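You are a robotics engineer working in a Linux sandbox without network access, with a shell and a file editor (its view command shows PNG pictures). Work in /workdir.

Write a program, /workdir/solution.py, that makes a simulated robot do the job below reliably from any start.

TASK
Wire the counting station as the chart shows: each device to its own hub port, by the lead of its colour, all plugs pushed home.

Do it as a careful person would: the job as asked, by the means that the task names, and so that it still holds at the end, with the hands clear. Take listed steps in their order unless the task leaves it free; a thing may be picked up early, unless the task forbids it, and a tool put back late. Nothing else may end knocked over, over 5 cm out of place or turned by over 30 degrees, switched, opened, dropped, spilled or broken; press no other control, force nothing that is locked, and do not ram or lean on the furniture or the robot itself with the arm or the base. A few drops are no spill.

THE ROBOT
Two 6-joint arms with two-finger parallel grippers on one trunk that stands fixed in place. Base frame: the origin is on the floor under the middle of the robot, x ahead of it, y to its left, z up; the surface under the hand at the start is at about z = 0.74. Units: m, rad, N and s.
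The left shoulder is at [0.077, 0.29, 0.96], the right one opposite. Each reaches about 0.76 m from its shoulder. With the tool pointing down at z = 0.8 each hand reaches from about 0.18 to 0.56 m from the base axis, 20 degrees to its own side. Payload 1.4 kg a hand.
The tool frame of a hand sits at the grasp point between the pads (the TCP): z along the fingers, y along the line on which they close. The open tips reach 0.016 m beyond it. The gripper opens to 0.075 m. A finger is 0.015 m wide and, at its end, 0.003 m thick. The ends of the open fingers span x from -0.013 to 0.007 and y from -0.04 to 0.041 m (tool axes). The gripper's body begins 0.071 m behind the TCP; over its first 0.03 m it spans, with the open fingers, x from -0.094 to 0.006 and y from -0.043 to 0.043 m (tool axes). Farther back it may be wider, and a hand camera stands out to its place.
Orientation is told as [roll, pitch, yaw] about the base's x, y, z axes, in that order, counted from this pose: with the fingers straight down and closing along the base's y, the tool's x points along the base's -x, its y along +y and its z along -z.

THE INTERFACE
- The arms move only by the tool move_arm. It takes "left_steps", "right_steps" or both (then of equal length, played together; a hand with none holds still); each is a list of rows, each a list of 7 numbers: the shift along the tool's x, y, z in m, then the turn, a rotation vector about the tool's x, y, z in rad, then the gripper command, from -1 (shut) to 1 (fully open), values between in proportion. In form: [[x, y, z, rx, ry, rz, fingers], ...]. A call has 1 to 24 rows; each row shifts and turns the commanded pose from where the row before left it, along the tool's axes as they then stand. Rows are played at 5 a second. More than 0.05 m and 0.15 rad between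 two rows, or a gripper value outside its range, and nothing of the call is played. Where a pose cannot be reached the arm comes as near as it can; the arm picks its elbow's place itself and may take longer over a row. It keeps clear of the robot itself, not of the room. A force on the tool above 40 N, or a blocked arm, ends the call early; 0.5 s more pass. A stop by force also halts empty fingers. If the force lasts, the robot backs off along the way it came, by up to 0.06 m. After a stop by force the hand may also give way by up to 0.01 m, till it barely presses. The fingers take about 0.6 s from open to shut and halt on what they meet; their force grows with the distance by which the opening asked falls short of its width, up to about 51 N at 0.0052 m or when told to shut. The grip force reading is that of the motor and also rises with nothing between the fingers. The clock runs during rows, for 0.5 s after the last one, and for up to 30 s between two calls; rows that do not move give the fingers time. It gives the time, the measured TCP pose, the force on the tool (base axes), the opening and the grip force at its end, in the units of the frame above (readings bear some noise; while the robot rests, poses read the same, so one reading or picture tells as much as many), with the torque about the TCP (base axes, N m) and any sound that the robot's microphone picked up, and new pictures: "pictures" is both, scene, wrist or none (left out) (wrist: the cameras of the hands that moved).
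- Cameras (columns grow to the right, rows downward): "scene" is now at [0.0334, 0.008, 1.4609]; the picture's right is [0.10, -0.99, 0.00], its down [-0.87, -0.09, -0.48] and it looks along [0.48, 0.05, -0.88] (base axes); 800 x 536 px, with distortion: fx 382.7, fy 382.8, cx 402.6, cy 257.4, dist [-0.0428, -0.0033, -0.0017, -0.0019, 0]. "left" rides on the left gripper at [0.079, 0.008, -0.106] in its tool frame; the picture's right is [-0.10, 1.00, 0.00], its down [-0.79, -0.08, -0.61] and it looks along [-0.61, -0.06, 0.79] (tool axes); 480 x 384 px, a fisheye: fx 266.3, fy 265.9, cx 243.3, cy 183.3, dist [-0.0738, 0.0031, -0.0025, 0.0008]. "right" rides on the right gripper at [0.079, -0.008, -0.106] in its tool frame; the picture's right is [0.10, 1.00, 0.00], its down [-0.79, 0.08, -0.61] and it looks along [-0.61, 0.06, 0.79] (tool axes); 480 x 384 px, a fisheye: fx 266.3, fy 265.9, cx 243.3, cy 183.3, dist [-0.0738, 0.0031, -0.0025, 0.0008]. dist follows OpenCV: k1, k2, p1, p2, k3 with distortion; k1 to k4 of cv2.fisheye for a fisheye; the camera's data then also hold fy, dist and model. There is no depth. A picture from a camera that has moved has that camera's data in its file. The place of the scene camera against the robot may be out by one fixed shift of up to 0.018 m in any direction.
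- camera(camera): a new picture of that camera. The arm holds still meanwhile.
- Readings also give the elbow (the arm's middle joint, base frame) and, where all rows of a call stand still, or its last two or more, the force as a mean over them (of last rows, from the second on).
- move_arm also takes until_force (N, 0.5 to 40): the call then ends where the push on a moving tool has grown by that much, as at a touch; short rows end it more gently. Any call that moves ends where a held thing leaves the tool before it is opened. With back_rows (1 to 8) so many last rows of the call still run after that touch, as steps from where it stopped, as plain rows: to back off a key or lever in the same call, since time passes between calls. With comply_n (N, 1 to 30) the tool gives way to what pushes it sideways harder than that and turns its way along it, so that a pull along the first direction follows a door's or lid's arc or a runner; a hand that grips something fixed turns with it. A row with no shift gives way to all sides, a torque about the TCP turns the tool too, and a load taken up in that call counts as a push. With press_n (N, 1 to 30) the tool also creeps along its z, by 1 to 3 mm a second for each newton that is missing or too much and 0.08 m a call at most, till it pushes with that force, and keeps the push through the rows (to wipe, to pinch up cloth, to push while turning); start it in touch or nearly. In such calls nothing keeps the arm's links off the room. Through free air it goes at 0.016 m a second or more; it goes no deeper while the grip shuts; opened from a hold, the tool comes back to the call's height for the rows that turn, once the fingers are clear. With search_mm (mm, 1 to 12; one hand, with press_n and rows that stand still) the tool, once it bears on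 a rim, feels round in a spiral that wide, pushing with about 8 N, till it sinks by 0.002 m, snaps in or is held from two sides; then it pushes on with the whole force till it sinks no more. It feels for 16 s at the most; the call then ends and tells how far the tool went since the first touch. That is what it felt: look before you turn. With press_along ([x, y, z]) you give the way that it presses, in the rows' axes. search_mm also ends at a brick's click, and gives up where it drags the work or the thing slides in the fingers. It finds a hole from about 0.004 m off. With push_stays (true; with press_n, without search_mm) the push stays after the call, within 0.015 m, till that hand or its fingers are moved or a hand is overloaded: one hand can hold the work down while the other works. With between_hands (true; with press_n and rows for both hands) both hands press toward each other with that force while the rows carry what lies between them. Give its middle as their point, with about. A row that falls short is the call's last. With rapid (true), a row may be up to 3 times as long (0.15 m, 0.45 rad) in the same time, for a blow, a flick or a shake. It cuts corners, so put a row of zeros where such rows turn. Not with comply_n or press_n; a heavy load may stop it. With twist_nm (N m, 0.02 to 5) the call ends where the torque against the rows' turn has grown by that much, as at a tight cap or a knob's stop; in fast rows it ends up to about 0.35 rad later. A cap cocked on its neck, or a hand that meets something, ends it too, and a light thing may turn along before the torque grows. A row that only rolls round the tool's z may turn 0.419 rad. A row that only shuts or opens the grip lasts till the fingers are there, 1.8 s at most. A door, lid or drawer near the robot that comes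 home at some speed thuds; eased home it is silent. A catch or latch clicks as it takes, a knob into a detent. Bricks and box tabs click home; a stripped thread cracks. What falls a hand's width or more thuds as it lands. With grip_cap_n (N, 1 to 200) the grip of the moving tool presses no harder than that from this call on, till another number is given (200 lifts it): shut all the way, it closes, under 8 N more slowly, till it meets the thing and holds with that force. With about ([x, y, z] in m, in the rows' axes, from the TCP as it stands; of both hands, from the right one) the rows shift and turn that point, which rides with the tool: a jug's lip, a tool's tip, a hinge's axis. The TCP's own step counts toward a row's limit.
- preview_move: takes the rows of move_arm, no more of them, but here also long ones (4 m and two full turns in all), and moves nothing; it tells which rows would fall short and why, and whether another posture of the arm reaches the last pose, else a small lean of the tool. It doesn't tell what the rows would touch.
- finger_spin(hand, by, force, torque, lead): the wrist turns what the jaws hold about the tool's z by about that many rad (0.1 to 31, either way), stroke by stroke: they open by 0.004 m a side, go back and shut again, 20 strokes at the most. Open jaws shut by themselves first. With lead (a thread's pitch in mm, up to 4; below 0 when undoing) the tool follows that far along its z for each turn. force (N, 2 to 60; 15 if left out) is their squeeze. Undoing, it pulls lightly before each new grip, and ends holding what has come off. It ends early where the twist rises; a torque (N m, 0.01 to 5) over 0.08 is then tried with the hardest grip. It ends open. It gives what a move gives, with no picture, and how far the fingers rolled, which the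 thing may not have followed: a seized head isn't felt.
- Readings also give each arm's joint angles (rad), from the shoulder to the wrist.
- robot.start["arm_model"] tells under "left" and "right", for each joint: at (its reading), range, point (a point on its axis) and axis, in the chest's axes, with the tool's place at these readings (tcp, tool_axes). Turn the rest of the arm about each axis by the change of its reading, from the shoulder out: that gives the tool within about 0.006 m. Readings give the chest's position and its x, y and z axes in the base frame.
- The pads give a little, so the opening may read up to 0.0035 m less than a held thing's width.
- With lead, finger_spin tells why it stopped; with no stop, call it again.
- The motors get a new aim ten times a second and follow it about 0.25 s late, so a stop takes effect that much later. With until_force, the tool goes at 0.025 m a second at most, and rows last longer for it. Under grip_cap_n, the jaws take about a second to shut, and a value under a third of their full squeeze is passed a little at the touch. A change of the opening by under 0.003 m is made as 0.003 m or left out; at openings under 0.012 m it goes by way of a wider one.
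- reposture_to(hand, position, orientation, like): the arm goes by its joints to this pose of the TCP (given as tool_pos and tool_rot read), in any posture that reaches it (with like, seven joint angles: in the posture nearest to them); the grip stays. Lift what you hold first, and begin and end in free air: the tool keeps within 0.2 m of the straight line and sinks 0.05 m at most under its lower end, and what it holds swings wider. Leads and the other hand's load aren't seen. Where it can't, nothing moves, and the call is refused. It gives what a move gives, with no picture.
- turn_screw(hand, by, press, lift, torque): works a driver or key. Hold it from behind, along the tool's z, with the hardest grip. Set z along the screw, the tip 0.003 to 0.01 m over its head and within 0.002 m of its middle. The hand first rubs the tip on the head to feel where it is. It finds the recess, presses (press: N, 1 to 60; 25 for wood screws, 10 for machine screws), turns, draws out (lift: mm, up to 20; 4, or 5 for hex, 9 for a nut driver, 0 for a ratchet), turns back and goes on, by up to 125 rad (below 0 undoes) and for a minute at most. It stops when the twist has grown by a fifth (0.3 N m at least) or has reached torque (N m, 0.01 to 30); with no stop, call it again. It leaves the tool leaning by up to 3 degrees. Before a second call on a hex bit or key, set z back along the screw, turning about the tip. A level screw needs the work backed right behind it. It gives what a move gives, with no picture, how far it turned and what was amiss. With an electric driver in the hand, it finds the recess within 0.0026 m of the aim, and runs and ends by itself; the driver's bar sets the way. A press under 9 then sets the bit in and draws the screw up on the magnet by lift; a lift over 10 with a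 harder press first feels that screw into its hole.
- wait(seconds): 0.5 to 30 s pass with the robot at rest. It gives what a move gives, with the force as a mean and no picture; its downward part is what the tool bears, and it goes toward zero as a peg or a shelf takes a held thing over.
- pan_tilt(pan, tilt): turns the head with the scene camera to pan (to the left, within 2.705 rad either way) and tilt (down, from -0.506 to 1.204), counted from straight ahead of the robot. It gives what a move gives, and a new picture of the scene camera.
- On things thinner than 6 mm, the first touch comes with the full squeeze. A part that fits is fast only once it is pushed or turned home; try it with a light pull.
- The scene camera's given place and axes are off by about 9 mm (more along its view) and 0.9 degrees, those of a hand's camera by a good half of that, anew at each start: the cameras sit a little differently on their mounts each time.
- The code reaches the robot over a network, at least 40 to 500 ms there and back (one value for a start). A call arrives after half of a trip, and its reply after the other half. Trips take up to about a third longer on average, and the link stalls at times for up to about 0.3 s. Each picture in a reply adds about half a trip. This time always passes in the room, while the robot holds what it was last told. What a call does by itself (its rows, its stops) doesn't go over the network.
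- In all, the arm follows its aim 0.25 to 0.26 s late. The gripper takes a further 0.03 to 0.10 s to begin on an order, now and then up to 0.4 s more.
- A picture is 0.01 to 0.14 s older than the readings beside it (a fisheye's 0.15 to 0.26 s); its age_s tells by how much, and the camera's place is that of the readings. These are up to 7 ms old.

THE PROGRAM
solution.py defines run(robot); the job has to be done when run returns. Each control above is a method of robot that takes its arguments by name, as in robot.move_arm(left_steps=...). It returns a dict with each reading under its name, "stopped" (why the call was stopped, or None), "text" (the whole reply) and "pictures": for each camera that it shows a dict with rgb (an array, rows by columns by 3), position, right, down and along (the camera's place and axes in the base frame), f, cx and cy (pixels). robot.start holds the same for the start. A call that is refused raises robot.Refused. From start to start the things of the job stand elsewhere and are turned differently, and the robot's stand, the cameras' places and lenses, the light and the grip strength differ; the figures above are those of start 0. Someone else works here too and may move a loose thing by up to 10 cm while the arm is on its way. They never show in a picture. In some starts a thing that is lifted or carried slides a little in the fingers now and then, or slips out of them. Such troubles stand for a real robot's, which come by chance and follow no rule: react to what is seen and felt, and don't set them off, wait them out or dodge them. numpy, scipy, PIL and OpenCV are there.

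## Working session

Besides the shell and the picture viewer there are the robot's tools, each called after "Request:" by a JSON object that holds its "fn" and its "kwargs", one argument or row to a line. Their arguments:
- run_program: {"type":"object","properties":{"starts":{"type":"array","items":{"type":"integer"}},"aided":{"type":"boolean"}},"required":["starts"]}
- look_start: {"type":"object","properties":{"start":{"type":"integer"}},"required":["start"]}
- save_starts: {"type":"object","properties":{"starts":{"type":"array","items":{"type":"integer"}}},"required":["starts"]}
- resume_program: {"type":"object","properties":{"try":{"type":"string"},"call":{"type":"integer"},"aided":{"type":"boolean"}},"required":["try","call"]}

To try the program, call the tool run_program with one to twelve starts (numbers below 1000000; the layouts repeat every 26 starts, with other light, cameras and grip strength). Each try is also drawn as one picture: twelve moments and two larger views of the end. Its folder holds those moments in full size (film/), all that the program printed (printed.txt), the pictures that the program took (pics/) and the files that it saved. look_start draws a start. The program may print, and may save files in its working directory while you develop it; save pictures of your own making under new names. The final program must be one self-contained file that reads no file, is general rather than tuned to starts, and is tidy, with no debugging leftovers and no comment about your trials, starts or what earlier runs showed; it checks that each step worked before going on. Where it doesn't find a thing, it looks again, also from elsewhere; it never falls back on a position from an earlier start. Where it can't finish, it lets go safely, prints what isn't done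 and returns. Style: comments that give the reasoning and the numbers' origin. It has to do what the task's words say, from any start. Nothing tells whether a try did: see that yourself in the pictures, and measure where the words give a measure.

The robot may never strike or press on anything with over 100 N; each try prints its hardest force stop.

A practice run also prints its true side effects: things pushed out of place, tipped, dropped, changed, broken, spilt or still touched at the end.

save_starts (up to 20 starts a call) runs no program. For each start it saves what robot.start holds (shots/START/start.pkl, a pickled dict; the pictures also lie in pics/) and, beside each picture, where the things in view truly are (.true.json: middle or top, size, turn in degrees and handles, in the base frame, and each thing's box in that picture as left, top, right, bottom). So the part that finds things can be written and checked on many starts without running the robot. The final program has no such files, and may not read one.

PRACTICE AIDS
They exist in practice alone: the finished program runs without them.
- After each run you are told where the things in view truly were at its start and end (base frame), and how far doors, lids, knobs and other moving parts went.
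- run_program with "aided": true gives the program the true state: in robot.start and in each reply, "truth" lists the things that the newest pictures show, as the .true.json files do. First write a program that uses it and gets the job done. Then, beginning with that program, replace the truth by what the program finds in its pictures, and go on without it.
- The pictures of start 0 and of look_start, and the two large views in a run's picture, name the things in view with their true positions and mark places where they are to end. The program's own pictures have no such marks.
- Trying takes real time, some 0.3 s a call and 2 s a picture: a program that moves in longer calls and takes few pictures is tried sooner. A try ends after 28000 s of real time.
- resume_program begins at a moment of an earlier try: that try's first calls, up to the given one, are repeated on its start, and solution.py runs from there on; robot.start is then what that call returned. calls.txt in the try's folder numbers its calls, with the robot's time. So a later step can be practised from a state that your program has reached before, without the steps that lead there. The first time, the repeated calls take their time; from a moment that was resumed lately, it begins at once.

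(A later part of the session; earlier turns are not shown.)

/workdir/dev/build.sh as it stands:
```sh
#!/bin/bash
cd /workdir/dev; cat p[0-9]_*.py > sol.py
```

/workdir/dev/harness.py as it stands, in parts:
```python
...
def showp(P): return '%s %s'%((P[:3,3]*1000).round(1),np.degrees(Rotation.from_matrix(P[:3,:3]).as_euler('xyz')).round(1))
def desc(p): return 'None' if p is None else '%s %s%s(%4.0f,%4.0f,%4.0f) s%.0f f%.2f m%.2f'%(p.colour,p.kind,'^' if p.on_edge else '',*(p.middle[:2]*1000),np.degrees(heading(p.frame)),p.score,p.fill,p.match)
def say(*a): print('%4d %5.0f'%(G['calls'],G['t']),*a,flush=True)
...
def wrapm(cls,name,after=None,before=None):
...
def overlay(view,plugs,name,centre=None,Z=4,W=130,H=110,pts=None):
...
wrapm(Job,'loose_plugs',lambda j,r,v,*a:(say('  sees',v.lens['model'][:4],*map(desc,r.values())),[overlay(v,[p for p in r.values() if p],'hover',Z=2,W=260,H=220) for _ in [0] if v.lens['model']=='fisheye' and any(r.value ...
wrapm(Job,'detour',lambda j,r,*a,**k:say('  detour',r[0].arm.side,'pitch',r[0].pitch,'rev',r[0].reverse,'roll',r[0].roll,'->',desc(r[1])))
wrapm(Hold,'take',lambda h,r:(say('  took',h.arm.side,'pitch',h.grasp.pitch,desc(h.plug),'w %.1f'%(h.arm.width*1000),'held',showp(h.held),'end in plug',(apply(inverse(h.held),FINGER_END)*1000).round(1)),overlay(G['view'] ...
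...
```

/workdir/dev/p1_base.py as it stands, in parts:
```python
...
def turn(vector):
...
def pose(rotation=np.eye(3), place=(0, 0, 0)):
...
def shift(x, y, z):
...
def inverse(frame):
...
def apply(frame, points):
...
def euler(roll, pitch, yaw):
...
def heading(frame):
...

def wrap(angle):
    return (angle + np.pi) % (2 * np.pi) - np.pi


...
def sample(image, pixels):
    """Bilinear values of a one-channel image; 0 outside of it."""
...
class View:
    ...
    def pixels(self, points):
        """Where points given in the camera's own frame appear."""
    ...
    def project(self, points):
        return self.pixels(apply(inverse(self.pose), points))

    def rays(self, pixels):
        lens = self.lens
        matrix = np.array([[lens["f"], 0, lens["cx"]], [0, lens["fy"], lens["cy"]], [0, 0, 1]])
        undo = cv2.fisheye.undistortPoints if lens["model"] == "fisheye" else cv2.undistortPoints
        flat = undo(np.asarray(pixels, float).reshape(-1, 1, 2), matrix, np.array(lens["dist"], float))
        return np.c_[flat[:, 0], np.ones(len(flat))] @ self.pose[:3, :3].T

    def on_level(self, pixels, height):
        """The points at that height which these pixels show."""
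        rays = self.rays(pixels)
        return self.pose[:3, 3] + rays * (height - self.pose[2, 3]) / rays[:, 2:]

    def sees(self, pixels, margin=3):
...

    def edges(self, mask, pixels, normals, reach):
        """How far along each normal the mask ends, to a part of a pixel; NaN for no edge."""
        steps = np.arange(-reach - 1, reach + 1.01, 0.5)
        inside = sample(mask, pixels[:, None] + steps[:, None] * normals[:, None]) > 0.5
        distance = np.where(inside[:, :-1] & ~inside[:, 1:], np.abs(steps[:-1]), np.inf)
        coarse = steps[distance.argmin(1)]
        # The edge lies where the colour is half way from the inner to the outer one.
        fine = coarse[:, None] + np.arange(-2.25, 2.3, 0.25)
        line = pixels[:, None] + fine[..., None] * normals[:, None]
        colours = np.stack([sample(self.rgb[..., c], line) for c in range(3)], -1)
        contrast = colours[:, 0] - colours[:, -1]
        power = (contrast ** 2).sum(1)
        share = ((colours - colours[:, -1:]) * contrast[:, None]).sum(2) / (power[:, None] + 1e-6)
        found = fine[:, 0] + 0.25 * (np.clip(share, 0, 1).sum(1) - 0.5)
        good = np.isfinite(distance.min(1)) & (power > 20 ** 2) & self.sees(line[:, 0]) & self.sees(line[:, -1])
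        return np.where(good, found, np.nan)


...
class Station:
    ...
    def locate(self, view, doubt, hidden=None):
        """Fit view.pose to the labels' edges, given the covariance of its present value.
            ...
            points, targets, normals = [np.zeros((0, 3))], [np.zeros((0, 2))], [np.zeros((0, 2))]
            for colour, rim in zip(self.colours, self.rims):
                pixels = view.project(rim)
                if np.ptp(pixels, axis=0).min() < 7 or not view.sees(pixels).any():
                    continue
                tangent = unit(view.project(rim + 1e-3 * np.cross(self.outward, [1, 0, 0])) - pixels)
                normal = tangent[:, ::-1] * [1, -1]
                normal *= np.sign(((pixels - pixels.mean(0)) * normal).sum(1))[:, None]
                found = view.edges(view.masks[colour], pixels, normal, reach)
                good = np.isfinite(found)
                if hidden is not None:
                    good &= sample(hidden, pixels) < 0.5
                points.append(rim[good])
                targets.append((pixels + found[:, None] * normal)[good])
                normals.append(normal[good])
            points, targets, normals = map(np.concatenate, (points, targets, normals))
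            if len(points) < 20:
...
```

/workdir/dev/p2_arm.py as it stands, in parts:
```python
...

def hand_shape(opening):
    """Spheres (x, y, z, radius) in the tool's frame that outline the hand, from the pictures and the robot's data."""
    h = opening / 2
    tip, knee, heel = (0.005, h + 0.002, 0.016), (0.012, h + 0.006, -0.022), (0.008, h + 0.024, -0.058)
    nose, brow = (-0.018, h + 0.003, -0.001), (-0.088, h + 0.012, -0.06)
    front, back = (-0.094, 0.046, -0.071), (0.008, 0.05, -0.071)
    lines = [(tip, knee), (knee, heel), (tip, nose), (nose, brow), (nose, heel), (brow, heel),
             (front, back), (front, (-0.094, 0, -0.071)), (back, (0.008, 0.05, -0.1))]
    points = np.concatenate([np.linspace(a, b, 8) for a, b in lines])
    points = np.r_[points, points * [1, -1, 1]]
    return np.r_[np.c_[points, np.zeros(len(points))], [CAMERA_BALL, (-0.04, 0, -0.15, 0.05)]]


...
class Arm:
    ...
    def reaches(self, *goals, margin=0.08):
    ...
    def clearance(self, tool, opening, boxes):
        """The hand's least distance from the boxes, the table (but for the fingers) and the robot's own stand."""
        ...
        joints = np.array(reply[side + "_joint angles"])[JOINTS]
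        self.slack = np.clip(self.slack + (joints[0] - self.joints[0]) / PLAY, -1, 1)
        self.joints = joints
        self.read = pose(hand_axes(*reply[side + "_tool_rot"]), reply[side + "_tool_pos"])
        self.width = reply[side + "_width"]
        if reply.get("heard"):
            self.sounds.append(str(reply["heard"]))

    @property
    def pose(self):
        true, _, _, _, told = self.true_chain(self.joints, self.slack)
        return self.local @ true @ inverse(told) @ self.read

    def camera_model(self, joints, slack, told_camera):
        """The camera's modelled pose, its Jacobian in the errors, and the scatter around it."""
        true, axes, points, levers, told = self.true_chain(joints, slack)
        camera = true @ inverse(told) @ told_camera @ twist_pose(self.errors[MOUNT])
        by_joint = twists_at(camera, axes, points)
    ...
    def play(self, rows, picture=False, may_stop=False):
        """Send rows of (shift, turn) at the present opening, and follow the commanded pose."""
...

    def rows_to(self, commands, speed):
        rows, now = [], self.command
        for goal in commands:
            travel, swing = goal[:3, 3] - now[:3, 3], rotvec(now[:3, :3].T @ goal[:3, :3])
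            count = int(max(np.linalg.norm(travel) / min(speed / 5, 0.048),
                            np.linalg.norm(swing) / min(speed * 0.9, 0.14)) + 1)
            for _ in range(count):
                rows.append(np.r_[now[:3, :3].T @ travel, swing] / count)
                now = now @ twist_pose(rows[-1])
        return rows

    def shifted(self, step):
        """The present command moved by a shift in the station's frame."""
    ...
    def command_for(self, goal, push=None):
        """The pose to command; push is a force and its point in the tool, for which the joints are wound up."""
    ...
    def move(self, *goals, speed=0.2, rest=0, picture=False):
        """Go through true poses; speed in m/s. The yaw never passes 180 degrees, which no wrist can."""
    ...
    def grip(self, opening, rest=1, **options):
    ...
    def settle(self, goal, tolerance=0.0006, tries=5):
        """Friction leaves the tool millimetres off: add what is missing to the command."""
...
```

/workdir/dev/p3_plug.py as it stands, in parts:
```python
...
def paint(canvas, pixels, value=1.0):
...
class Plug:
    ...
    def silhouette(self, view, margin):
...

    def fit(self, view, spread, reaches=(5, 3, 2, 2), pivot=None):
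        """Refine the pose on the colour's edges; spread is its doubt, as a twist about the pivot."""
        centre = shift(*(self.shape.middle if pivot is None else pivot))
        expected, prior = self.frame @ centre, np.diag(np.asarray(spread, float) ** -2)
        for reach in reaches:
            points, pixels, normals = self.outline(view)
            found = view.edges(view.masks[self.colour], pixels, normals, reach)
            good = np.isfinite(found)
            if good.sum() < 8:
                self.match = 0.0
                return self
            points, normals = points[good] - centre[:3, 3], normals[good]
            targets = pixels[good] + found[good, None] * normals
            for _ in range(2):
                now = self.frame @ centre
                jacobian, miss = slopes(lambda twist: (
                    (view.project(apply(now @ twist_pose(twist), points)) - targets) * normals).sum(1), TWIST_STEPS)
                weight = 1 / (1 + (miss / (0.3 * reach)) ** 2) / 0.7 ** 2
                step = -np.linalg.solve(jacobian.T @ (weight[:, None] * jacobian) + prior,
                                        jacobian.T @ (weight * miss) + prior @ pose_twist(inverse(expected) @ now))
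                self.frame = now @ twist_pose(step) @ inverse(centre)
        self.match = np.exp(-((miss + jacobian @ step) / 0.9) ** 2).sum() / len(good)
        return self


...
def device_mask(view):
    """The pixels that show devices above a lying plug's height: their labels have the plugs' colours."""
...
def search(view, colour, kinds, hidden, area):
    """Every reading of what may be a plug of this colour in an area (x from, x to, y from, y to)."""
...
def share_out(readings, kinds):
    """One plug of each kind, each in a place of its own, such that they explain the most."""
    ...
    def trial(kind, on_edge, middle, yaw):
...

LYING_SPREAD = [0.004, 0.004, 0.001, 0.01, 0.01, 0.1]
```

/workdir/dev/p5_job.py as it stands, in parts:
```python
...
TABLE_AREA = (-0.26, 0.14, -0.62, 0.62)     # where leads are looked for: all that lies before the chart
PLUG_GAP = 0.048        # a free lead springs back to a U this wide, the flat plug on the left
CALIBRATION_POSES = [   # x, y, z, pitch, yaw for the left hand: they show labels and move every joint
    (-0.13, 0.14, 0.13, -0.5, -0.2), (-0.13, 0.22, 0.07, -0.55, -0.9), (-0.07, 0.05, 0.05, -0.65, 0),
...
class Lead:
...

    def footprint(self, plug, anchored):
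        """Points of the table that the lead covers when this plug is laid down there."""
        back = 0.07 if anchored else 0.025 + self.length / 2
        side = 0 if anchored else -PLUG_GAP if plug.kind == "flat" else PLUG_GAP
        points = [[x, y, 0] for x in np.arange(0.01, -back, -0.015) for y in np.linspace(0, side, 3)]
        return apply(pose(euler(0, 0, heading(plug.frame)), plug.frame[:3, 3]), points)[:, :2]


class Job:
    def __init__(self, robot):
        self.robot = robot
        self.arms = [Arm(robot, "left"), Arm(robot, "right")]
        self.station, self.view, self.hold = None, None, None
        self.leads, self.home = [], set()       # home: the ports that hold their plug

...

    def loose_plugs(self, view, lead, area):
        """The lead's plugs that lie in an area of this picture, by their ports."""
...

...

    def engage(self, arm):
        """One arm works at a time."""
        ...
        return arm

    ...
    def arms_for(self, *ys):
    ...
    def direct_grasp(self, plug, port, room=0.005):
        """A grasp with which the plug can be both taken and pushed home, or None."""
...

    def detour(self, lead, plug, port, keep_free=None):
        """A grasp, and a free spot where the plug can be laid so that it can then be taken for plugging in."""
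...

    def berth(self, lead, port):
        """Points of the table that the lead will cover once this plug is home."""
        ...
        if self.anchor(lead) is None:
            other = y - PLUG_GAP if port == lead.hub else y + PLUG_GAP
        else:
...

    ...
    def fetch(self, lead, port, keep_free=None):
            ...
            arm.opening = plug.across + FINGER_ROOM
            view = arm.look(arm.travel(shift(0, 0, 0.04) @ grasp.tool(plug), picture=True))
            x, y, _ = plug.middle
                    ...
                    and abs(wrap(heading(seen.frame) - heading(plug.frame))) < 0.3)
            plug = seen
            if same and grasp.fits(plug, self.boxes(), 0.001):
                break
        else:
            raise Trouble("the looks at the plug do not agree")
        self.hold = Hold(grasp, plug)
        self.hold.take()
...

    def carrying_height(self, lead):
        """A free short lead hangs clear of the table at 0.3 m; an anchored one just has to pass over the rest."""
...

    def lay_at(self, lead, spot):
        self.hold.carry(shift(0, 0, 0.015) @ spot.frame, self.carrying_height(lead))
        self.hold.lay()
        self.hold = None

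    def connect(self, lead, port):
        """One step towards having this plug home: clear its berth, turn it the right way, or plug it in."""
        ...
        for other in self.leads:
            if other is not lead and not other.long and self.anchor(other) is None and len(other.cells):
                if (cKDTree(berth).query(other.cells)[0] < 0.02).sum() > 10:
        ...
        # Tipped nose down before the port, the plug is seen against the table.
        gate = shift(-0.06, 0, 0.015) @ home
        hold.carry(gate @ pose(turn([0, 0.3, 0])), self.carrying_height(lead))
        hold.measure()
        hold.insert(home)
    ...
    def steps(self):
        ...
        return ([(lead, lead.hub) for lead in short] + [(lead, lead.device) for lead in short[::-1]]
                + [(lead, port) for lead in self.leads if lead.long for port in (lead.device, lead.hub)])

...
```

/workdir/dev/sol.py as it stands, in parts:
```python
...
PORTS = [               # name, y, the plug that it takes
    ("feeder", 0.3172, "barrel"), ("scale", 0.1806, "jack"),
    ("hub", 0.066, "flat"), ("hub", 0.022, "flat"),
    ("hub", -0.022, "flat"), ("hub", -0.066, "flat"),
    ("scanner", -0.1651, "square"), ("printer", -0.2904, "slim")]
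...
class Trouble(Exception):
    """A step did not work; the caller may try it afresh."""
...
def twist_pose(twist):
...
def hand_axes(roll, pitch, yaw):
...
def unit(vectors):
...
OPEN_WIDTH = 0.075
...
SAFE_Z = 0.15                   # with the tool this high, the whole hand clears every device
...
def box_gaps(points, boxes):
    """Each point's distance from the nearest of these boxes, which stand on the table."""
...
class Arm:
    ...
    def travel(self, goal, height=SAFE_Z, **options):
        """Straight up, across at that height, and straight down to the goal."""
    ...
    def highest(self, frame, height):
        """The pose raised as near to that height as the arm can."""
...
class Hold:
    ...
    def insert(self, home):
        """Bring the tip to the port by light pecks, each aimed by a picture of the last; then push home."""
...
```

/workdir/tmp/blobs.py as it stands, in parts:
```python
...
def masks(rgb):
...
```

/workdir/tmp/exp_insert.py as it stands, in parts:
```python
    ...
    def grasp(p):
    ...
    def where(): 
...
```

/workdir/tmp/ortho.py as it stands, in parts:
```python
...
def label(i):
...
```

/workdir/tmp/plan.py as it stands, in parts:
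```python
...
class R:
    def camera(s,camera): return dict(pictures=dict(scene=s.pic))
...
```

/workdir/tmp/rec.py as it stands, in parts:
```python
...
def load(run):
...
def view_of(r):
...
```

View /workdir/tmp/a.png

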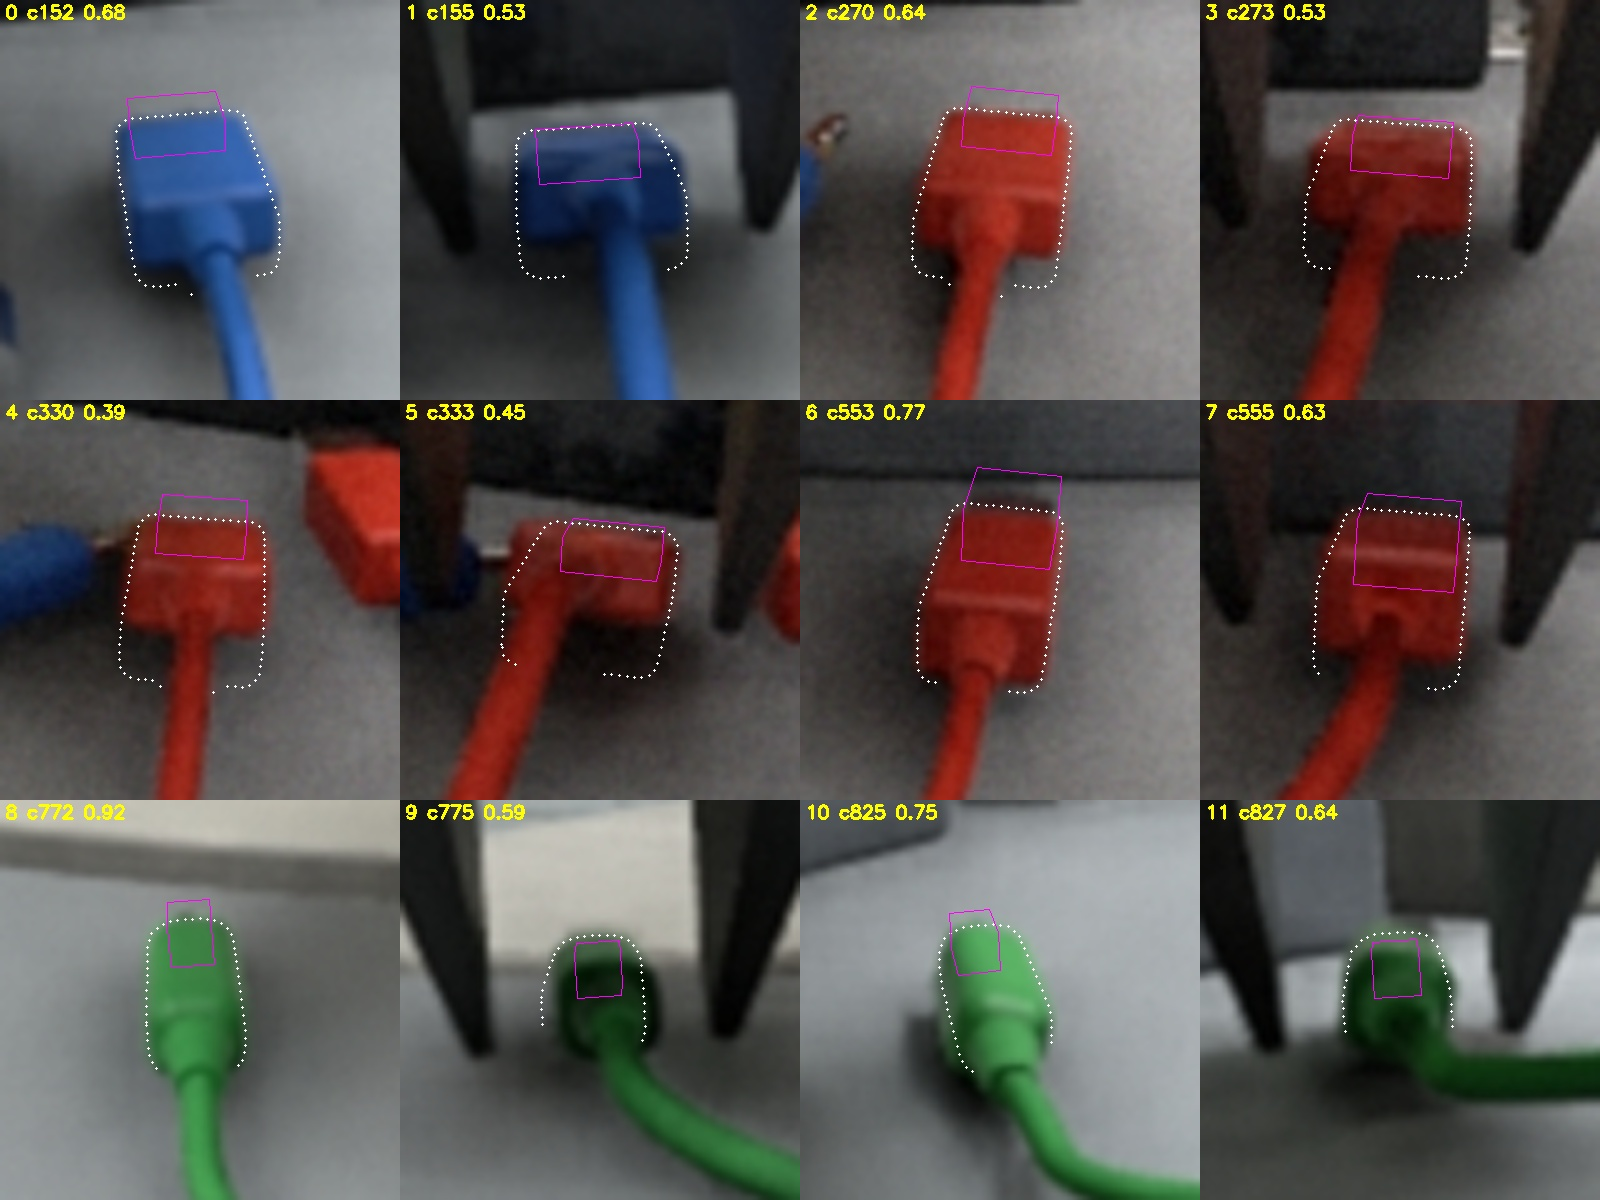

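```bash
cd /workdir; cp -r dev dev_v1; python3 - <<'E'
import re
def sub(path,a,b):
    s=open(path).read(); assert s.count(a)==1,(path,a,s.count(a)); open(path,'w').write(s.replace(a,b))
p='dev/p1_base.py'
sub(p,'''    def edges(self, mask, pixels, normals, reach):
        """How far along each normal the mask ends, to a part of a pixel; NaN for no edge."""
        steps = np.arange(-reach - 1, reach + 1.01, 0.5)
        inside = sample(mask, pixels[:, None] + steps[:, None] * normals[:, None]) > 0.5
        distance = np.where(inside[:, :-1] & ~inside[:, 1:], np.abs(steps[:-1]), np.inf)
        coarse = steps[distance.argmin(1)]
''','''    def edges(self, colour, pixels, normals, reach):
        """How far along each normal the colour ends, to a part of a pixel; NaN for no edge."""
        # Sheen pales a plug and its glow tints the table, so a fall of the tint is sought, not a level.
        steps = np.arange(-reach - 2, reach + 2.01, 0.5)
        tint = np.minimum(sample(self.tints[colour], pixels[:, None] + steps[:, None] * normals[:, None]), 1.6)
        fall = tint[:, :-4] - tint[:, 4:]
        worth = np.where((tint[:, 4:] < 1) & (fall > 0.4), fall, 0) / (1 + (steps[2:-2] / (reach + 1)) ** 2)
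        coarse = steps[2:-2][worth.argmax(1)]
''')
sub(p,"good = np.isfinite(distance.min(1)) & (power","good = (worth.max(1) > 0) & (power")
sub(p,"view.edges(view.masks[colour], pixels, normal, reach)","view.edges(colour, pixels, normal, reach)")
sub(p,'''def wrap(angle):''','''def tilt(frame):
    """How far a frame's x points down."""
    return -np.arcsin(np.clip(frame[2, 0], -1, 1))


def wrap(angle):''')
p='dev/p3_plug.py'
sub(p,'''    def fit(self, view, spread, reaches=(5, 3, 2, 2), pivot=None):
        """Refine the pose on the colour's edges; spread is its doubt, as a twist about the pivot."""
        centre = shift(*(self.shape.middle if pivot is None else pivot))
        expected, prior = self.frame @ centre, np.diag(np.asarray(spread, float) ** -2)
''','''    def moved(self, frame):
        return Plug(self.colour, self.kind, frame)

    def fit(self, view, spread, reaches=(5, 3, 2, 2), pivot=None):
        """Refine the pose on the colour's edges; spread is its doubt, as a twist of the pivot's frame."""
        expected = pose(euler(0, 0, heading(self.frame)), self.middle) if pivot is None else pivot
        centre, prior = inverse(self.frame) @ expected, np.diag(np.asarray(spread, float) ** -2)
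''')
sub(p,"view.edges(view.masks[self.colour], pixels, normals, reach)","view.edges(self.colour, pixels, normals, reach)")
sub(p,"points, normals = points[good] - centre[:3, 3], normals[good]","points, normals = apply(inverse(centre), points[good]), normals[good]")
sub(p,'''        return self


def lying(''','''        return self

    def fit_lying(self, view, doubt):
        """The best fit near this plug's place. An arched cable may hold its back up while its nose rests."""
        level = lying(self.colour, self.kind, self.middle, heading(self.frame), self.on_edge)
        nose = pose(euler(0, 0, heading(level.frame)), level.frame[:3, 3] * [1, 1, 0])
        spread = [doubt, doubt, 0.001, 0.01 if self.shape.round else 0.08, 0.08, 0.08]
        fits = [self.moved(nose @ pose(turn([0, angle, 0]), [0, 0, lift]) @ inverse(nose) @ level.frame)
                .fit(view, spread, pivot=nose @ shift(0, 0, lift))
                for angle, lift in ((0, 0), (0.14, 0), (0.28, 0), (0.42, 0.002), (-0.14, 0.004))]
        return max(fits, key=lambda plug: plug.match - 0.2 * abs(tilt(plug.frame)))


def lying(''')
E
bash dev/build.sh; cat > tmp/edge3.py <<'E'
import sys,re,os;sys.path.insert(0,'/workdir/tmp')
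from rec import *
from harness import overlay,G,showp
os.chdir('/workdir/tmp');os.system('rm -f ov_*.jpg')
R=load('015');job,_=pickle.load(open('/workdir/runs/015_start3/cp_021.pkl','rb'))
for l in open('/workdir/runs/015_start3/printed.txt'):
    m=re.match(r'\s*(\d+)\s+\d+\s+took \w+ pitch \S+ (\w+) (\w+)\(\s*(-?\d+),\s*(-?\d+),\s*(-?\d+)\)',l)
    if not m: continue
    c=int(m[1]);rs=[r for r in R if r['call']<=c][-2:];out=[]
    for r in rs:
        v=view_of(r);G['calls']=r['call']
        p=lying(m[2],m[3],(int(m[4])/1e3,int(m[5])/1e3),np.radians(int(m[6]))).fit_lying(v,0.003)
        out.append('%.2f %s'%(p.match,showp(p.frame)))
        if c in (156,274,334,556,776,828): overlay(v,[p],'%.2f'%p.match,Z=5,W=80,H=80)
    print(c,m[2],m[3],*out,sep=' | ')
T=[cv2.imread(f) for f in sorted(glob.glob('ov_*.jpg'))]
cv2.imwrite('a.png',np.vstack([np.hstack(T[i:i+4]) for i in range(0,12,4)]))
D=[]
for r in R[::12]:
    v=view_of(r);n=job.station.locate(v,np.diag([0.002]*3+[0.005]*3)**2)[2]
    D.append([r['marks'],n,*(1000*(apply(v.pose,[0,0,0.15])-apply(r['pose'],[0,0,0.15])))])
print(np.round(D,1)[::2])
E
python3 tmp/edge3.py
```

```text
26 | blue | flat | 0.95 [ -93.1 -100.2    5.2] [ 0.9  0.1 79.1] | 0.87 [-93.3 -99.1   4.8] [ 1.4 -0.1 79.7]
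56 | blue | flat | 0.87 [-40.5  62.3   4.5] [  1.5   2.9 -12.3] | 0.81 [-41.4  62.1   4.2] [  0.2   4.1 -13.5]
104 | blue | flat | 0.92 [-52.1  65.4   4.2] [ 0.3  4.4 -7.9] | 0.92 [-52.7  65.8   3.8] [-0.8  6.9 -7.1]
156 | blue | flat | 0.93 [-56.9  64.4   4.2] [ 0.6  8.7 -6.1] | 0.84 [-56.4  64.3   4.1] [ 2.2  9.1 -6.2]
207 | red | flat | 0.98 [-46.7  97.6   8.7] [  0.7  -6.5 -94.5] | 0.92 [-46.3  98.1   5.4] [ -3.6  -1.  -94.1]
220 | red | flat | 0.88 [-67.  198.2   5.1] [ -0.3   0.1 -79.7] | 0.96 [-67.2 198.3   4.1] [ -1.8   1.7 -79.5]
274 | red | flat | 0.95 [-53.3 -67.5   4.6] [ -1.   11.1 -16.9] | 0.94 [-53.1 -67.1   4.1] [  0.3  11.6 -16. ]
334 | red | flat | 0.87 [-51.2 -54.1   5.3] [-0.1 18.8 11.5] | 0.91 [-48.5 -53.6   5.1] [ 2.3 15.6 11.7]
358 | red | square | 0.97 [ -48.1 -178.     5.7] [ -2.9   0.6 -29.4] | 0.88 [ -48.5 -177.6    6. ] [ -1.4  -0.1 -28.6]
408 | red | square | 0.96 [ -48.9 -171.     5.6] [ -1.7   1.  -24.7] | 0.88 [ -49.8 -170.6    6.4] [ -3.4   0.3 -24.6]
457 | red | square | 0.97 [ -51.7 -174.9    5.6] [ -2.8   3.  -27.6] | 0.85 [ -52.7 -174.5    6.2] [ -1.9   3.9 -27.3]
483 | red | square | 0.94 [ -15.2 -160.4    5.8] [ 0.4  5.4 -3.3] | 0.96 [ -17.  -159.8    5.3] [-1.   6.7 -2. ]
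533 | red | square | 0.87 [ -34.8 -166.9    5.8] [ -2.6   3.8 -14.3] | 0.96 [ -37.4 -165.9    5.8] [ -1.1   7.4 -12.5]
556 | red | square | 0.88 [ -30.1 -165.1    5.5] [ -1.1   4.6 -10.8] | 0.95 [ -33.  -164.7    5.7] [-0.9  7.4 -9.7]
604 | red | square | 0.93 [ -21.4 -162.1    5.8] [-2.1  0.4 -6.3] | 0.93 [ -25.  -162.     5.9] [-0.7  3.5 -6.3]
652 | blue | jack | 0.96 [-55.  -34.2   4.7] [  0.    3.8 -29.1] | 0.85 [-52.1 -36.    3.5] [  0.1   2.  -29.4]
671 | yellow | slim | 0.96 [ -56.3 -424.8    4.2] [   2.8    0.5 -160.1] | 0.96 [ -58.9 -426.1    7.8] [   1.3   -4.  -159.4]
684 | yellow | slim | 0.94 [-107.5 -432.9    7.4] [  -2.    -2.2 -116. ] | 0.91 [-106.4 -431.7    7.3] [  -2.4   -2.5 -115.7]
749 | green | barrel | 0.93 [-100.8  441.8    9.6] [  -0.    -4.7 -166.5] | 0.91 [-100.1  441.8    5.7] [  -0.2    0.7 -166.4]
763 | green | barrel | 0.92 [-113.4  464.     9.8] [ -0.   -4.5 131.6] | 0.93 [-113.5  463.8    8. ] [  0.1   3.4 130.8]
776 | green | barrel | 0.95 [-118.4  482.9    5.7] [ -0.1  -2.3 110.4] | 0.73 [-118.4  483.8    5. ] [ -0.1   3.6 110.1]
828 | green | barrel | 0.90 [-64.4 309.7   4.8] [ -0.   16.5 -34.6] | 0.63 [-65.9 310.3   5.7] [ -0.    2.6 -32.6]
[[357.  379.   -0.3   0.   -0.5]
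 [253.  261.   -0.   -0.1  -0. ]
 [276.  268.   -0.1  -0.   -0. ]
 [255.  261.    0.2  -0.   -0.1]
 [258.  265.    0.    0.   -0. ]
 [253.  256.   -0.1   0.1   0. ]
 [242.  246.   -0.   -0.1   0. ]
 [222.  232.   -0.1   0.2   0.1]
 [220.  227.    0.1   0.2  -0. ]
 [218.  227.    0.    0.1   0. ]
 [223.  228.    0.1   0.    0. ]
 [220.  229.   -0.2   0.    0.1]
 [217.  221.   -0.1   0.1   0.1]
 [152.  157.    0.9   0.1  -0.7]
 [147.  151.   -1.1   0.3   0.1]
 [187.  168.   -0.1  -0.2  -0. ]
 [224.  236.   -0.7  -0.1  -0.9]
 [224.  236.   -0.7  -0.1  -0.6]]
```

```bash
cd /workdir; python3 - <<'E'
def sub(path,a,b):
    s=open(path).read(); assert s.count(a)==1,(path,a,s.count(a)); open(path,'w').write(s.replace(a,b))
p='dev/p3_plug.py'
sub(p,"return max(fits, key=lambda plug: plug.match - 0.2 * abs(tilt(plug.frame)))","return max(fits, key=lambda plug: plug.match - 25 * plug.middle[2])     # in doubt, it lies low")
sub(p,"LYING_SPREAD = [0.004, 0.004, 0.001, 0.01, 0.01, 0.1]","LYING_SPREAD = [0.004, 0.004, 0.001, 0.01, 0.03, 0.1]")
p='dev/p2_arm.py'
sub(p,'''    def rows_to(self, commands, speed):
        rows, now = [], self.command
        for goal in commands:
''','''    def rows_to(self, commands, speeds):
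        """Rows through these commanded poses, in m/s (one for all, or one each); a repeated pose is a pause."""
        rows, now = [], self.command
        for goal, speed in zip(commands, np.broadcast_to(speeds, len(commands))):
''')
sub(p,'''    @property
    def mount(self):''','''    def finger_mask(self, view):
        """The pixels of a hand picture that the fingers cover."""
        canvas = np.zeros(view.value.shape, np.float32)
        points = apply(inverse(self.mount), finger_outline(self.width))
        for side in (1, -1):
            paint(canvas, view.pixels(apply(inverse(self.mount), finger_outline(self.width) * [1, side, 1])))
        return canvas

    @property
    def mount(self):''')
sub(p,'''        points = apply(inverse(self.mount), finger_outline(self.width))
''','')
sub(p,'''def hand_shape(opening):
    """Spheres (x, y, z, radius) in the tool's frame that outline the hand, from the pictures and the robot's data."""
    h = opening / 2
    tip, knee, heel = (0.005, h + 0.002, 0.016), (0.012, h + 0.006, -0.022), (0.008, h + 0.024, -0.058)
    nose, brow = (-0.018, h + 0.003, -0.001), (-0.088, h + 0.012, -0.06)
''','''def finger_outline(opening):
    """Corners of one finger in the tool's frame, from the hand's pictures and the robot's data."""
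    return np.array([(0.005, 0.002, 0.016), (0.012, 0.006, -0.022), (0.008, 0.024, -0.058),
                     (-0.018, 0.003, -0.001), (-0.088, 0.012, -0.06)]) + [0, opening / 2, 0]


def hand_shape(opening):
    """Spheres (x, y, z, radius) in the tool's frame that outline the hand."""
    tip, knee, heel, nose, brow = finger_outline(opening)
''')
E
cat > dev/p4_hold.py <<'E'


# ---------------------------------------------------------------------------
# Taking a plug, carrying it and pushing it home
# ---------------------------------------------------------------------------
FINGER_ROOM = 0.013     # opening beyond a plug's width: more than the aim's error, less than a neighbour's gap
PAD_GIVE = 0.0013       # by this much the opening reads less than a held plug's width
FINGER_END = np.array([0.005, 0, 0.016])    # between the fingers' ends, in the tool's frame
HELD_AT = -0.019        # the rear third is held, so that the fingers stay off the device when the plug is home
PUSHES = (15, 21, 27, 27)       # N; plugs need 6 to 24 N by their kind, and get no more than it takes


def port_frame(port):
    return shift(0, PORTS[port][1], PORT_Z)


class Grasp:
    """A way to take a plug by its sides. Only a hand that leans back over the cable can plug it in."""

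    def __init__(self, arm, pitch, reverse=False, roll=0.0):
        self.arm, self.pitch, self.reverse, self.roll = arm, pitch, reverse, roll

    def tool(self, plug):
        """The tool's pose, with the fingers' ends 1 mm over the level of the plug's underside."""
        axes = (euler(0, tilt(plug.frame), heading(plug.frame)) @ euler(self.roll, 0, 0)
                @ hand_axes(0, self.pitch, np.pi * self.reverse))
        end = apply(plug.frame, [-0.013 if self.reverse else HELD_AT, 0, 0])
        underside = 0 if end[2] < 0.02 else end[2] - plug.shape.height / 2
        end[2] = underside + 0.001 + abs(np.sin(self.roll)) * (plug.across + FINGER_ROOM) / 2
        return pose(axes, end - axes @ FINGER_END)

    def fits(self, plug, boxes, room=0.005):
        tool = self.tool(plug)
        return (self.arm.clearance(tool, plug.across + FINGER_ROOM, boxes) > room
                and self.arm.reaches(tool, shift(0, 0, 0.05) @ tool))


class Hold:
    """A plug that a hand closes on."""

    def __init__(self, grasp, plug):
        self.arm, self.plug, self.grasp = grasp.arm, plug, grasp
        self.held = None        # the plug's frame in the tool's
        self.aim = np.zeros(3)  # what friction and sag take from a move at the port, added to the next one

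    def tool(self, frame):
        return frame @ inverse(self.held)

    def look(self, reply=None):
        """A hand picture; the held plug is kept from being taken for a part of its label."""
        def hidden(view):
            self.plug.frame = view.pose @ inverse(self.arm.mount) @ self.held
            return self.plug.silhouette(view, 5)

        self.check()
        view = self.arm.look(reply, hidden)
        self.plug.frame = self.arm.pose @ self.held
        return view

    def check(self):
        if self.arm.width < 0.004:
            raise Trouble("the plug slipped out")

    # -- taking and laying down ---------------------------------------------
    def take(self):
        """From a hover to fingers shut on the plug. Each look corrects what the last move missed."""
        arm = self.arm
        goal = self.grasp.tool(self.plug)
        arm.move(shift(0, 0, 0.014) @ goal, speed=0.1)
        for _ in range(4):
            arm.settle(shift(0, 0, 0.014) @ goal, 0.002, 2)
            # Aimed 2 mm too deep, the fingers' ends surely come down on the table.
            reply = arm.play(arm.rows_to([arm.shifted(shift(0, 0, -0.016))], 0.04) + [np.zeros(6)], picture=True)
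            self.plug = self.plug.fit_lying(arm.look(reply), 0.0025)
            if self.plug.match < 0.35:
                arm.play(arm.rows_to([arm.shifted(shift(0, 0, 0.03))], 0.08))
                raise Trouble("the plug is not between the fingers")
            goal = self.grasp.tool(self.plug)
            miss = euler(0, 0, -heading(self.plug.frame)) @ (apply(arm.pose, FINGER_END) - apply(goal, FINGER_END))
            if abs(miss[0]) < 0.003 and abs(miss[1]) < 0.0045 and miss[2] < 0.0035:
                break
            arm.play(arm.rows_to([arm.shifted(shift(0, 0, 0.016))], 0.08))
        else:
            raise Trouble("the fingers do not come down beside the plug")
        self.held = inverse(arm.pose) @ self.plug.frame
        arm.grip(0, rest=3)
        self.square_up()

    def square_up(self):
        """Closing pads centre the plug and turn its sides to theirs."""
        along = unit(self.held[:3, 0] * [1, 0, 1])
        across = 2 if self.plug.on_edge else 1
        axes = np.c_[along, along, along]
        axes[:, across] = [0, np.sign(self.held[1, across]), 0]
        axes[:, 3 - across] = np.cross(axes[:, (4 - across) % 3], axes[:, (5 - across) % 3])
        middle = apply(self.held, self.plug.shape.middle) * [1, 0, 1]
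        self.held = pose(axes, middle) @ shift(*-self.plug.shape.middle)

    def carry(self, *frames, speed=0.14):
        """Take the plug through these poses. The pause lets a hanging lead stop swinging."""
        self.arm.local = np.eye(4)
        self.arm.move(*map(self.tool, frames), speed=speed, rest=2)
        self.check()

    def lay(self):
        """Down until the fingers' ends are on the table, and let go."""
        arm = self.arm
        arm.move(shift(0, 0, -0.001 - apply(arm.pose, FINGER_END)[2]) @ arm.pose, speed=0.06)
        self.let_go()

    def let_go(self):
        arm = self.arm
        arm.grip(arm.width + FINGER_ROOM, rest=2)
        arm.play(arm.rows_to([arm.shifted(shift(0, 0, 0.035))], 0.06))

    # -- plugging in --------------------------------------------------------
    def measure(self):
        """Where the plug sits in the fingers now. Its background must not be its label, which has its colour."""
        view, start = self.look(), self.plug.frame
        pads = start @ shift(HELD_AT, 0, 0)
        plug = self.plug.moved(start).fit(view, [0.0015, 0.0007, 0.001, 0.02, 0.04, 0.02], pivot=pads)
        if plug.match < 0.75:   # it may have slid or tipped in the fingers
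            slides = [pads @ twist_pose(np.array([x, 0, z, 0, angle, 0]))
                      for x in (-0.005, 0, 0.005) for z in (-0.004, 0, 0.004) for angle in (-0.3, -0.15, 0, 0.15, 0.3)]
            other = max((self.plug.moved(slid @ shift(-HELD_AT, 0, 0))
                         .fit(view, [0.004, 0.0007, 0.003, 0.02, 0.1, 0.02], (3, 2, 2), slid) for slid in slides),
                        key=lambda trial: trial.match)
            if other.match > plug.match + 0.1:
                plug = other
        if plug.match < 0.45:
            raise Trouble("the plug does not sit well in the fingers")
        self.plug, self.held = plug, inverse(self.arm.pose) @ plug.frame

    def command(self, home, tip, force=0.0):
        """The command that brings the plug's tip to this place, counted from the port's mouth, and pushes."""
        length = self.plug.shape.tip
        goal = self.tool(shift(*(self.aim + tip - [length, 0, 0])) @ home)
        return self.arm.command_for(goal, (np.array([force, 0, 0]), apply(self.held, [length, 0, 0])))

    def tip_after(self, home, commands, speeds):
        """Move, and see where the plug's tip has got to."""
        self.look(self.arm.play(self.arm.rows_to(commands, speeds) + [np.zeros(6)], picture=True, may_stop=True))
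        return apply(self.plug.frame, [self.plug.shape.tip, 0, 0]) - home[:3, 3]

    def peck(self, home, y, z):
        """Draw back, come in slowly and press with some 9 N, which takes a tip that is in the mouth a little way in."""
        back, near, touch, press = (self.command(home, [x, y, z], force)
                                    for x, force in ((-0.012, 0), (-0.003, 0), (0.004, 1), (0.004, 6)))
        tip = self.tip_after(home, [back, back, near, touch, press], [0.09, 0.09, 0.02, 0.015, 0.05])
        self.aim[1:] -= 0.6 * np.clip(tip[1:] - [y, z], -0.004, 0.004)
        return tip

    def push(self, home):
        """Push ever harder until the plug snaps in. False if it only sits on the rim or stays short."""
        length = self.plug.shape.tip
        self.arm.sounds.clear()
        for force in PUSHES:
            light, hard = (self.command(home, [length, 0, 0], push) for push in (3, force))
            depth = self.tip_after(home, [hard, hard, light], 0.07)[0]
            if depth < 0.0025 or any("snap" in sound for sound in self.arm.sounds):
                break
        return depth > length - 0.002

    def insert(self, home):
        """Find the port by pecks, each aimed by a picture of the last, and push the plug home."""
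        tip = self.tip_after(home, [self.command(home, [x, 0, 0.007]) for x in (-0.025, -0.012)], 0.06)
        self.aim[1:] -= 0.7 * (tip[1:] - [0, 0.007])
        # A picture tells least how far the plug is from the camera. A touch above the port tells that.
        depth = self.peck(home, 0, 0.007)[0]
        if abs(depth) > 0.008:
            raise Trouble("something is in the way at the port")
        ray = apply(self.plug.frame, self.plug.shape.middle) - (self.arm.pose @ self.arm.mount)[:3, 3]
        self.held = inverse(self.arm.pose) @ shift(*(-depth * ray / ray[0])) @ self.plug.frame
        # The mouth catches a tip within about 1 mm. Each miss makes the port less likely to be just there.
        spots = np.array(list(product(np.arange(-4, 5), np.arange(-8, 9)))) * 0.0005
        odds = (1 + ((spots / [0.0008, 0.0016]) ** 2).sum(1)) ** -2
        for _ in range(24):
            tip = self.peck(home, *spots[odds.argmax()])
            if tip[0] > 0.001 and self.push(home):
                self.arm.play(self.arm.rows_to([self.command(home, [self.plug.shape.tip, 0, 0])], 0.05), may_stop=True)
                return self.let_go()
            odds *= 1 - 0.7 * np.exp(-((spots - tip[1:]) ** 2).sum(1) / 0.001 ** 2)
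        raise Trouble("the tip does not find the port")
E
```

```text
(no output)
```

```bash
cd /workdir; python3 - <<'E'
def sub(path,a,b):
    s=open(path).read(); assert s.count(a)==1,(path,a,s.count(a)); open(path,'w').write(s.replace(a,b))
def between(path,a,b,new):
    s=open(path).read(); i=s.index(a); j=s.index(b,i); open(path,'w').write(s[:i]+new+s[j:])
p='dev/p4_hold.py'
between(p,'    def carry(','    def lay(','''    def carry(self, frame, hang):
        """Take the plug to this pose: low, trailing its cable, or so high that a short lead hangs clear."""
        arm, goal, height = self.arm, self.tool(frame), HANG_Z if hang else TRAIL_Z
        arm.local = np.eye(4)
        up = arm.highest(arm.pose, height)
        out = shift(min(0, LANE_X - up[0, 3]), 0, 0) @ up
        turned = arm.highest(pose(goal[:3, :3], out[:3, 3]), height)
        way = [up] + [step for step in [out, turned][:1 + hang] if arm.reaches(step, margin=0.04)]
        arm.move(*way, arm.highest(goal, height), speed=0.14, rest=3 * hang)    # the pause lets the swinging die down
        self.check()
        arm.move(goal, speed=0.1)
        self.check()

''')
sub(p,'''PUSHES =''','''HANG_Z = 0.31           # a short lead hangs 0.26 m down from the plug that is held
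TRAIL_Z = 0.085         # over the plugs that are home, yet so low that a cable cannot fall on a device
LANE_X = -0.085         # from here back, the hand passes all devices at that height
PUSHES =''')
p='dev/p3_plug.py'
sub(p,'''in doubt, it lies low
''','''in doubt, it lies low

    def found_again(self, view):
        """As fit_lying, for a plug whose place is known to half a centimetre only."""
        plug = self.fit_lying(view, 0.004)
        if plug.match > 0.75:
            return plug
        return max((self.moved(shift(x, y, 0) @ self.frame).fit_lying(view, 0.003)
                    for x, y in product((-0.005, 0, 0.005), repeat=2)), key=lambda plug: plug.match)
''')
p='dev/p5_job.py'
sub(p,"PLUG_GAP = 0.048        # a free lead springs back to a U this wide, the flat plug on the left\n",
"""PLUG_GAP = 0.05         # a short lead that is laid down from hanging forms a U this wide, the flat plug on the left
BERTH_WIDTH = 0.1       # or a V this wide, if its first plug goes into a port
SPRING_BACK = 0.4       # a plug that is let go turns by this share of its angle to the cable's pull
""")
between(p,'    def footprint(','class Job:','''    def footprint(self, plug, hang):
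        """Points of the table that have to be free when this plug is laid down there."""
        back = 0.025 + self.length / 2 if hang else 0.045
        side = 0 if not hang else -PLUG_GAP if plug.kind == "flat" else PLUG_GAP
        points = [[x, y, 0] for x in np.arange(0.01, -back, -0.015) for y in np.linspace(0, side, 3)]
        return apply(pose(euler(0, 0, heading(plug.frame)), plug.frame[:3, 3]), points)[:, :2]


''')
between(p,'    def loose_plugs(','    def engage(','''    def loose_plugs(self, view, lead, area, hidden=0):
        """The lead's plugs that lie in an area of this picture, by their ports."""
        hidden = np.maximum(hidden, device_mask(view))
        for port in self.home & set(lead.ports):
            hidden = np.maximum(hidden, Plug(lead.colour, PORTS[port][2], port_frame(port)).silhouette(view, 2))
        ports = [port for port in lead.ports if port not in self.home]
        kinds = [PORTS[port][2] for port in ports]
        readings = [plug for plug in search(view, lead.colour, kinds, hidden, area)
                    if not any(plug.kind == other.kind and plug.on_edge == other.on_edge
                               and np.linalg.norm(plug.middle - other.middle) < 0.012 for other in lead.wrong)]
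        return dict(zip(ports, share_out(readings, kinds).values()))

    def look_down(self, lead, port, y):
        """Seek a plug with a hand's camera, which sees finer than the head's and also beside the devices."""
        arm = self.engage(self.arms[y < 0])
        arm.opening = OPEN_WIDTH
        view = arm.look(arm.travel(pose(hand_axes(0, 0, 0), [-0.07, y, SAFE_Z]), picture=True))
        return self.loose_plugs(view, lead, (*TABLE_AREA[:2], y - 0.16, y + 0.16), arm.finger_mask(view))[port]

    def find(self, lead, port):
        plug = self.loose_plugs(self.view, lead, TABLE_AREA)[port]
        for y in sorted((0.45, 0.27, 0.09, -0.09, -0.27, -0.45), key=lambda y: abs(y - PORTS[port][1])):
            plug = plug or self.look_down(lead, port, y)
        if not plug:
            lead.wrong.clear()
            raise Trouble("the plug is not in sight")
        return plug

''')
between(p,'    def detour(','    def berth(','''    def hangs(self, lead):
        """Only a short lead with both ends free can be lifted clear of the table."""
        return not lead.long and self.anchor(lead) is None

    def spots(self, lead, plug, keep_free):
        """Places to lay a plug down at, the best first, each with the heading that the plug will come to rest in."""
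        anchor, hang = self.anchor(lead), self.hangs(lead)
        taken = [other.cells for other in self.leads if other is not lead] + [np.array([[1.0, 0]])]
        taken = cKDTree(np.concatenate(taken + ([keep_free] if keep_free is not None else [])))
        # A long lead's first plug goes most of its way now: the cable then trails straight and hardly turns it.
        near = plug.middle if hang or anchor is not None else [-0.12, PORTS[lead.hub][1], 0]
        behind, boxes, spots = apply(plug.frame, [-0.13, 0, 0]), self.boxes(), []
        for x, y, yaw in product((-0.07, -0.09, -0.11, -0.13), np.arange(-0.45, 0.46, 0.015),
                                 np.radians(np.arange(-120, 121, 15))):
            spot = lying(plug.colour, plug.kind, (x, y), yaw)
            cover = lead.footprint(spot, hang)
            if anchor is not None and np.linalg.norm(cover[-1] - anchor) > lead.length - 0.07:
                continue
            gaps = np.minimum(taken.query(cover)[0], box_gaps(np.c_[cover, 0 * cover[:, 0]], boxes))
            beyond = np.maximum(0, np.maximum(-0.22 - cover[:, 0], np.abs(cover[:, 1]) - 0.5))
            cost = np.maximum(0, 0.035 - gaps).sum() + 0.5 * beyond.sum() + 0.3 * np.linalg.norm(spot.middle - near)
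            rest = yaw
            if not hang:    # a cable can be drawn but not pushed
                drawn = spot.middle - behind
                rest += SPRING_BACK * wrap(np.arctan2(drawn[1], drawn[0]) - yaw)
                cost += max(0, 0.11 - np.linalg.norm(drawn))
            spots.append((cost + 0.03 * abs(rest), len(spots), spot, rest))
        return [entry[2:] for entry in sorted(spots)]

    def detour(self, lead, plug, port, keep_free=None):
        """A grasp, and a free spot where the plug can be laid so that it can then be taken for plugging in."""
        boxes, spots = self.boxes(), self.spots(lead, plug, keep_free)
        for roll in (0, 0.25, -0.25):
            grasps = [Grasp(arm, pitch, reverse, roll) for pitch in (-0.6, -0.3, 0) for reverse in (False, True)
                      for arm in self.arms_for(plug.middle[1])]
            grasps = [grasp for grasp in grasps if grasp.fits(plug, boxes)]
            # Best with room for a swing of 17 degrees either way; at the least, a step in the right direction.
            for swings, count in (((-0.3, 0.3), 900), ((0,), 900), ((), None)) if grasps else ():
                for spot, rest in spots[:count]:
                    grasp = next((grasp for grasp in grasps if grasp.fits(spot, boxes)), None)
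                    if grasp and all(self.direct_grasp(lying(plug.colour, plug.kind, spot.middle, rest + swing), port)
                                     for swing in swings):
                        return grasp, spot
        raise Trouble("no grasp reaches the plug")

''')
sub(p,"other = y - PLUG_GAP if port == lead.hub else y + PLUG_GAP","other = y - BERTH_WIDTH if port == lead.hub else y + BERTH_WIDTH")
between(p,'            view = arm.look(arm.travel(shift(0, 0, 0.04)','            same =','''            seen = plug.found_again(arm.look(arm.travel(shift(0, 0, 0.05) @ grasp.tool(plug), picture=True)))
            if seen.match < 0.55:
                seen = self.look_down(lead, port, np.clip(plug.middle[1], -0.45, 0.45))
                if not seen:
                    lead.wrong.append(plug)
                    raise Trouble("the plug is not where it was seen")
                plug = seen
                continue
''')
between(p,'            same =','        else:\n            raise Trouble("the looks','''            plug = seen
            if grasp.fits(plug, self.boxes(), 0.001):
                break
''')
between(p,'    def carrying_height(','    def connect(','''    def lay_at(self, lead, spot):
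        self.hold.carry(shift(0, 0, 0.015) @ spot.frame, self.hangs(lead))
        self.hold.lay()
        self.hold = None

''')
sub(p,'if other is not lead and not other.long and self.anchor(other) is None and len(other.cells):','if other is not lead and self.hangs(other) and len(other.cells):')
sub(p,'''        gate = shift(-0.06, 0, 0.015) @ home
        hold.carry(gate @ pose(turn([0, 0.3, 0])), self.carrying_height(lead))
''','''        hold.carry(shift(-0.075, 0, -0.002) @ home @ pose(turn([0, 0.35, 0])), self.hangs(lead))
''')
sub(p,"for port in (lead.device, lead.hub)])","for port in lead.ports])")
p='dev/harness.py'
sub(p,"wrapm(Job,'detour'","wrapm(Plug,'found_again',lambda p,r,v:(say('  hover',desc(r),'tilt %.0f'%np.degrees(tilt(r.frame)),'off',((r.middle-p.middle)*1000).round(1),'marks',v.marks),overlay(v,[r],'hover')))\nwrapm(Job,'detour'")
E
bash dev/build.sh; python3 -c "
import sys;sys.path.insert(0,'dev');import harness"
```

```text
(no output)
```

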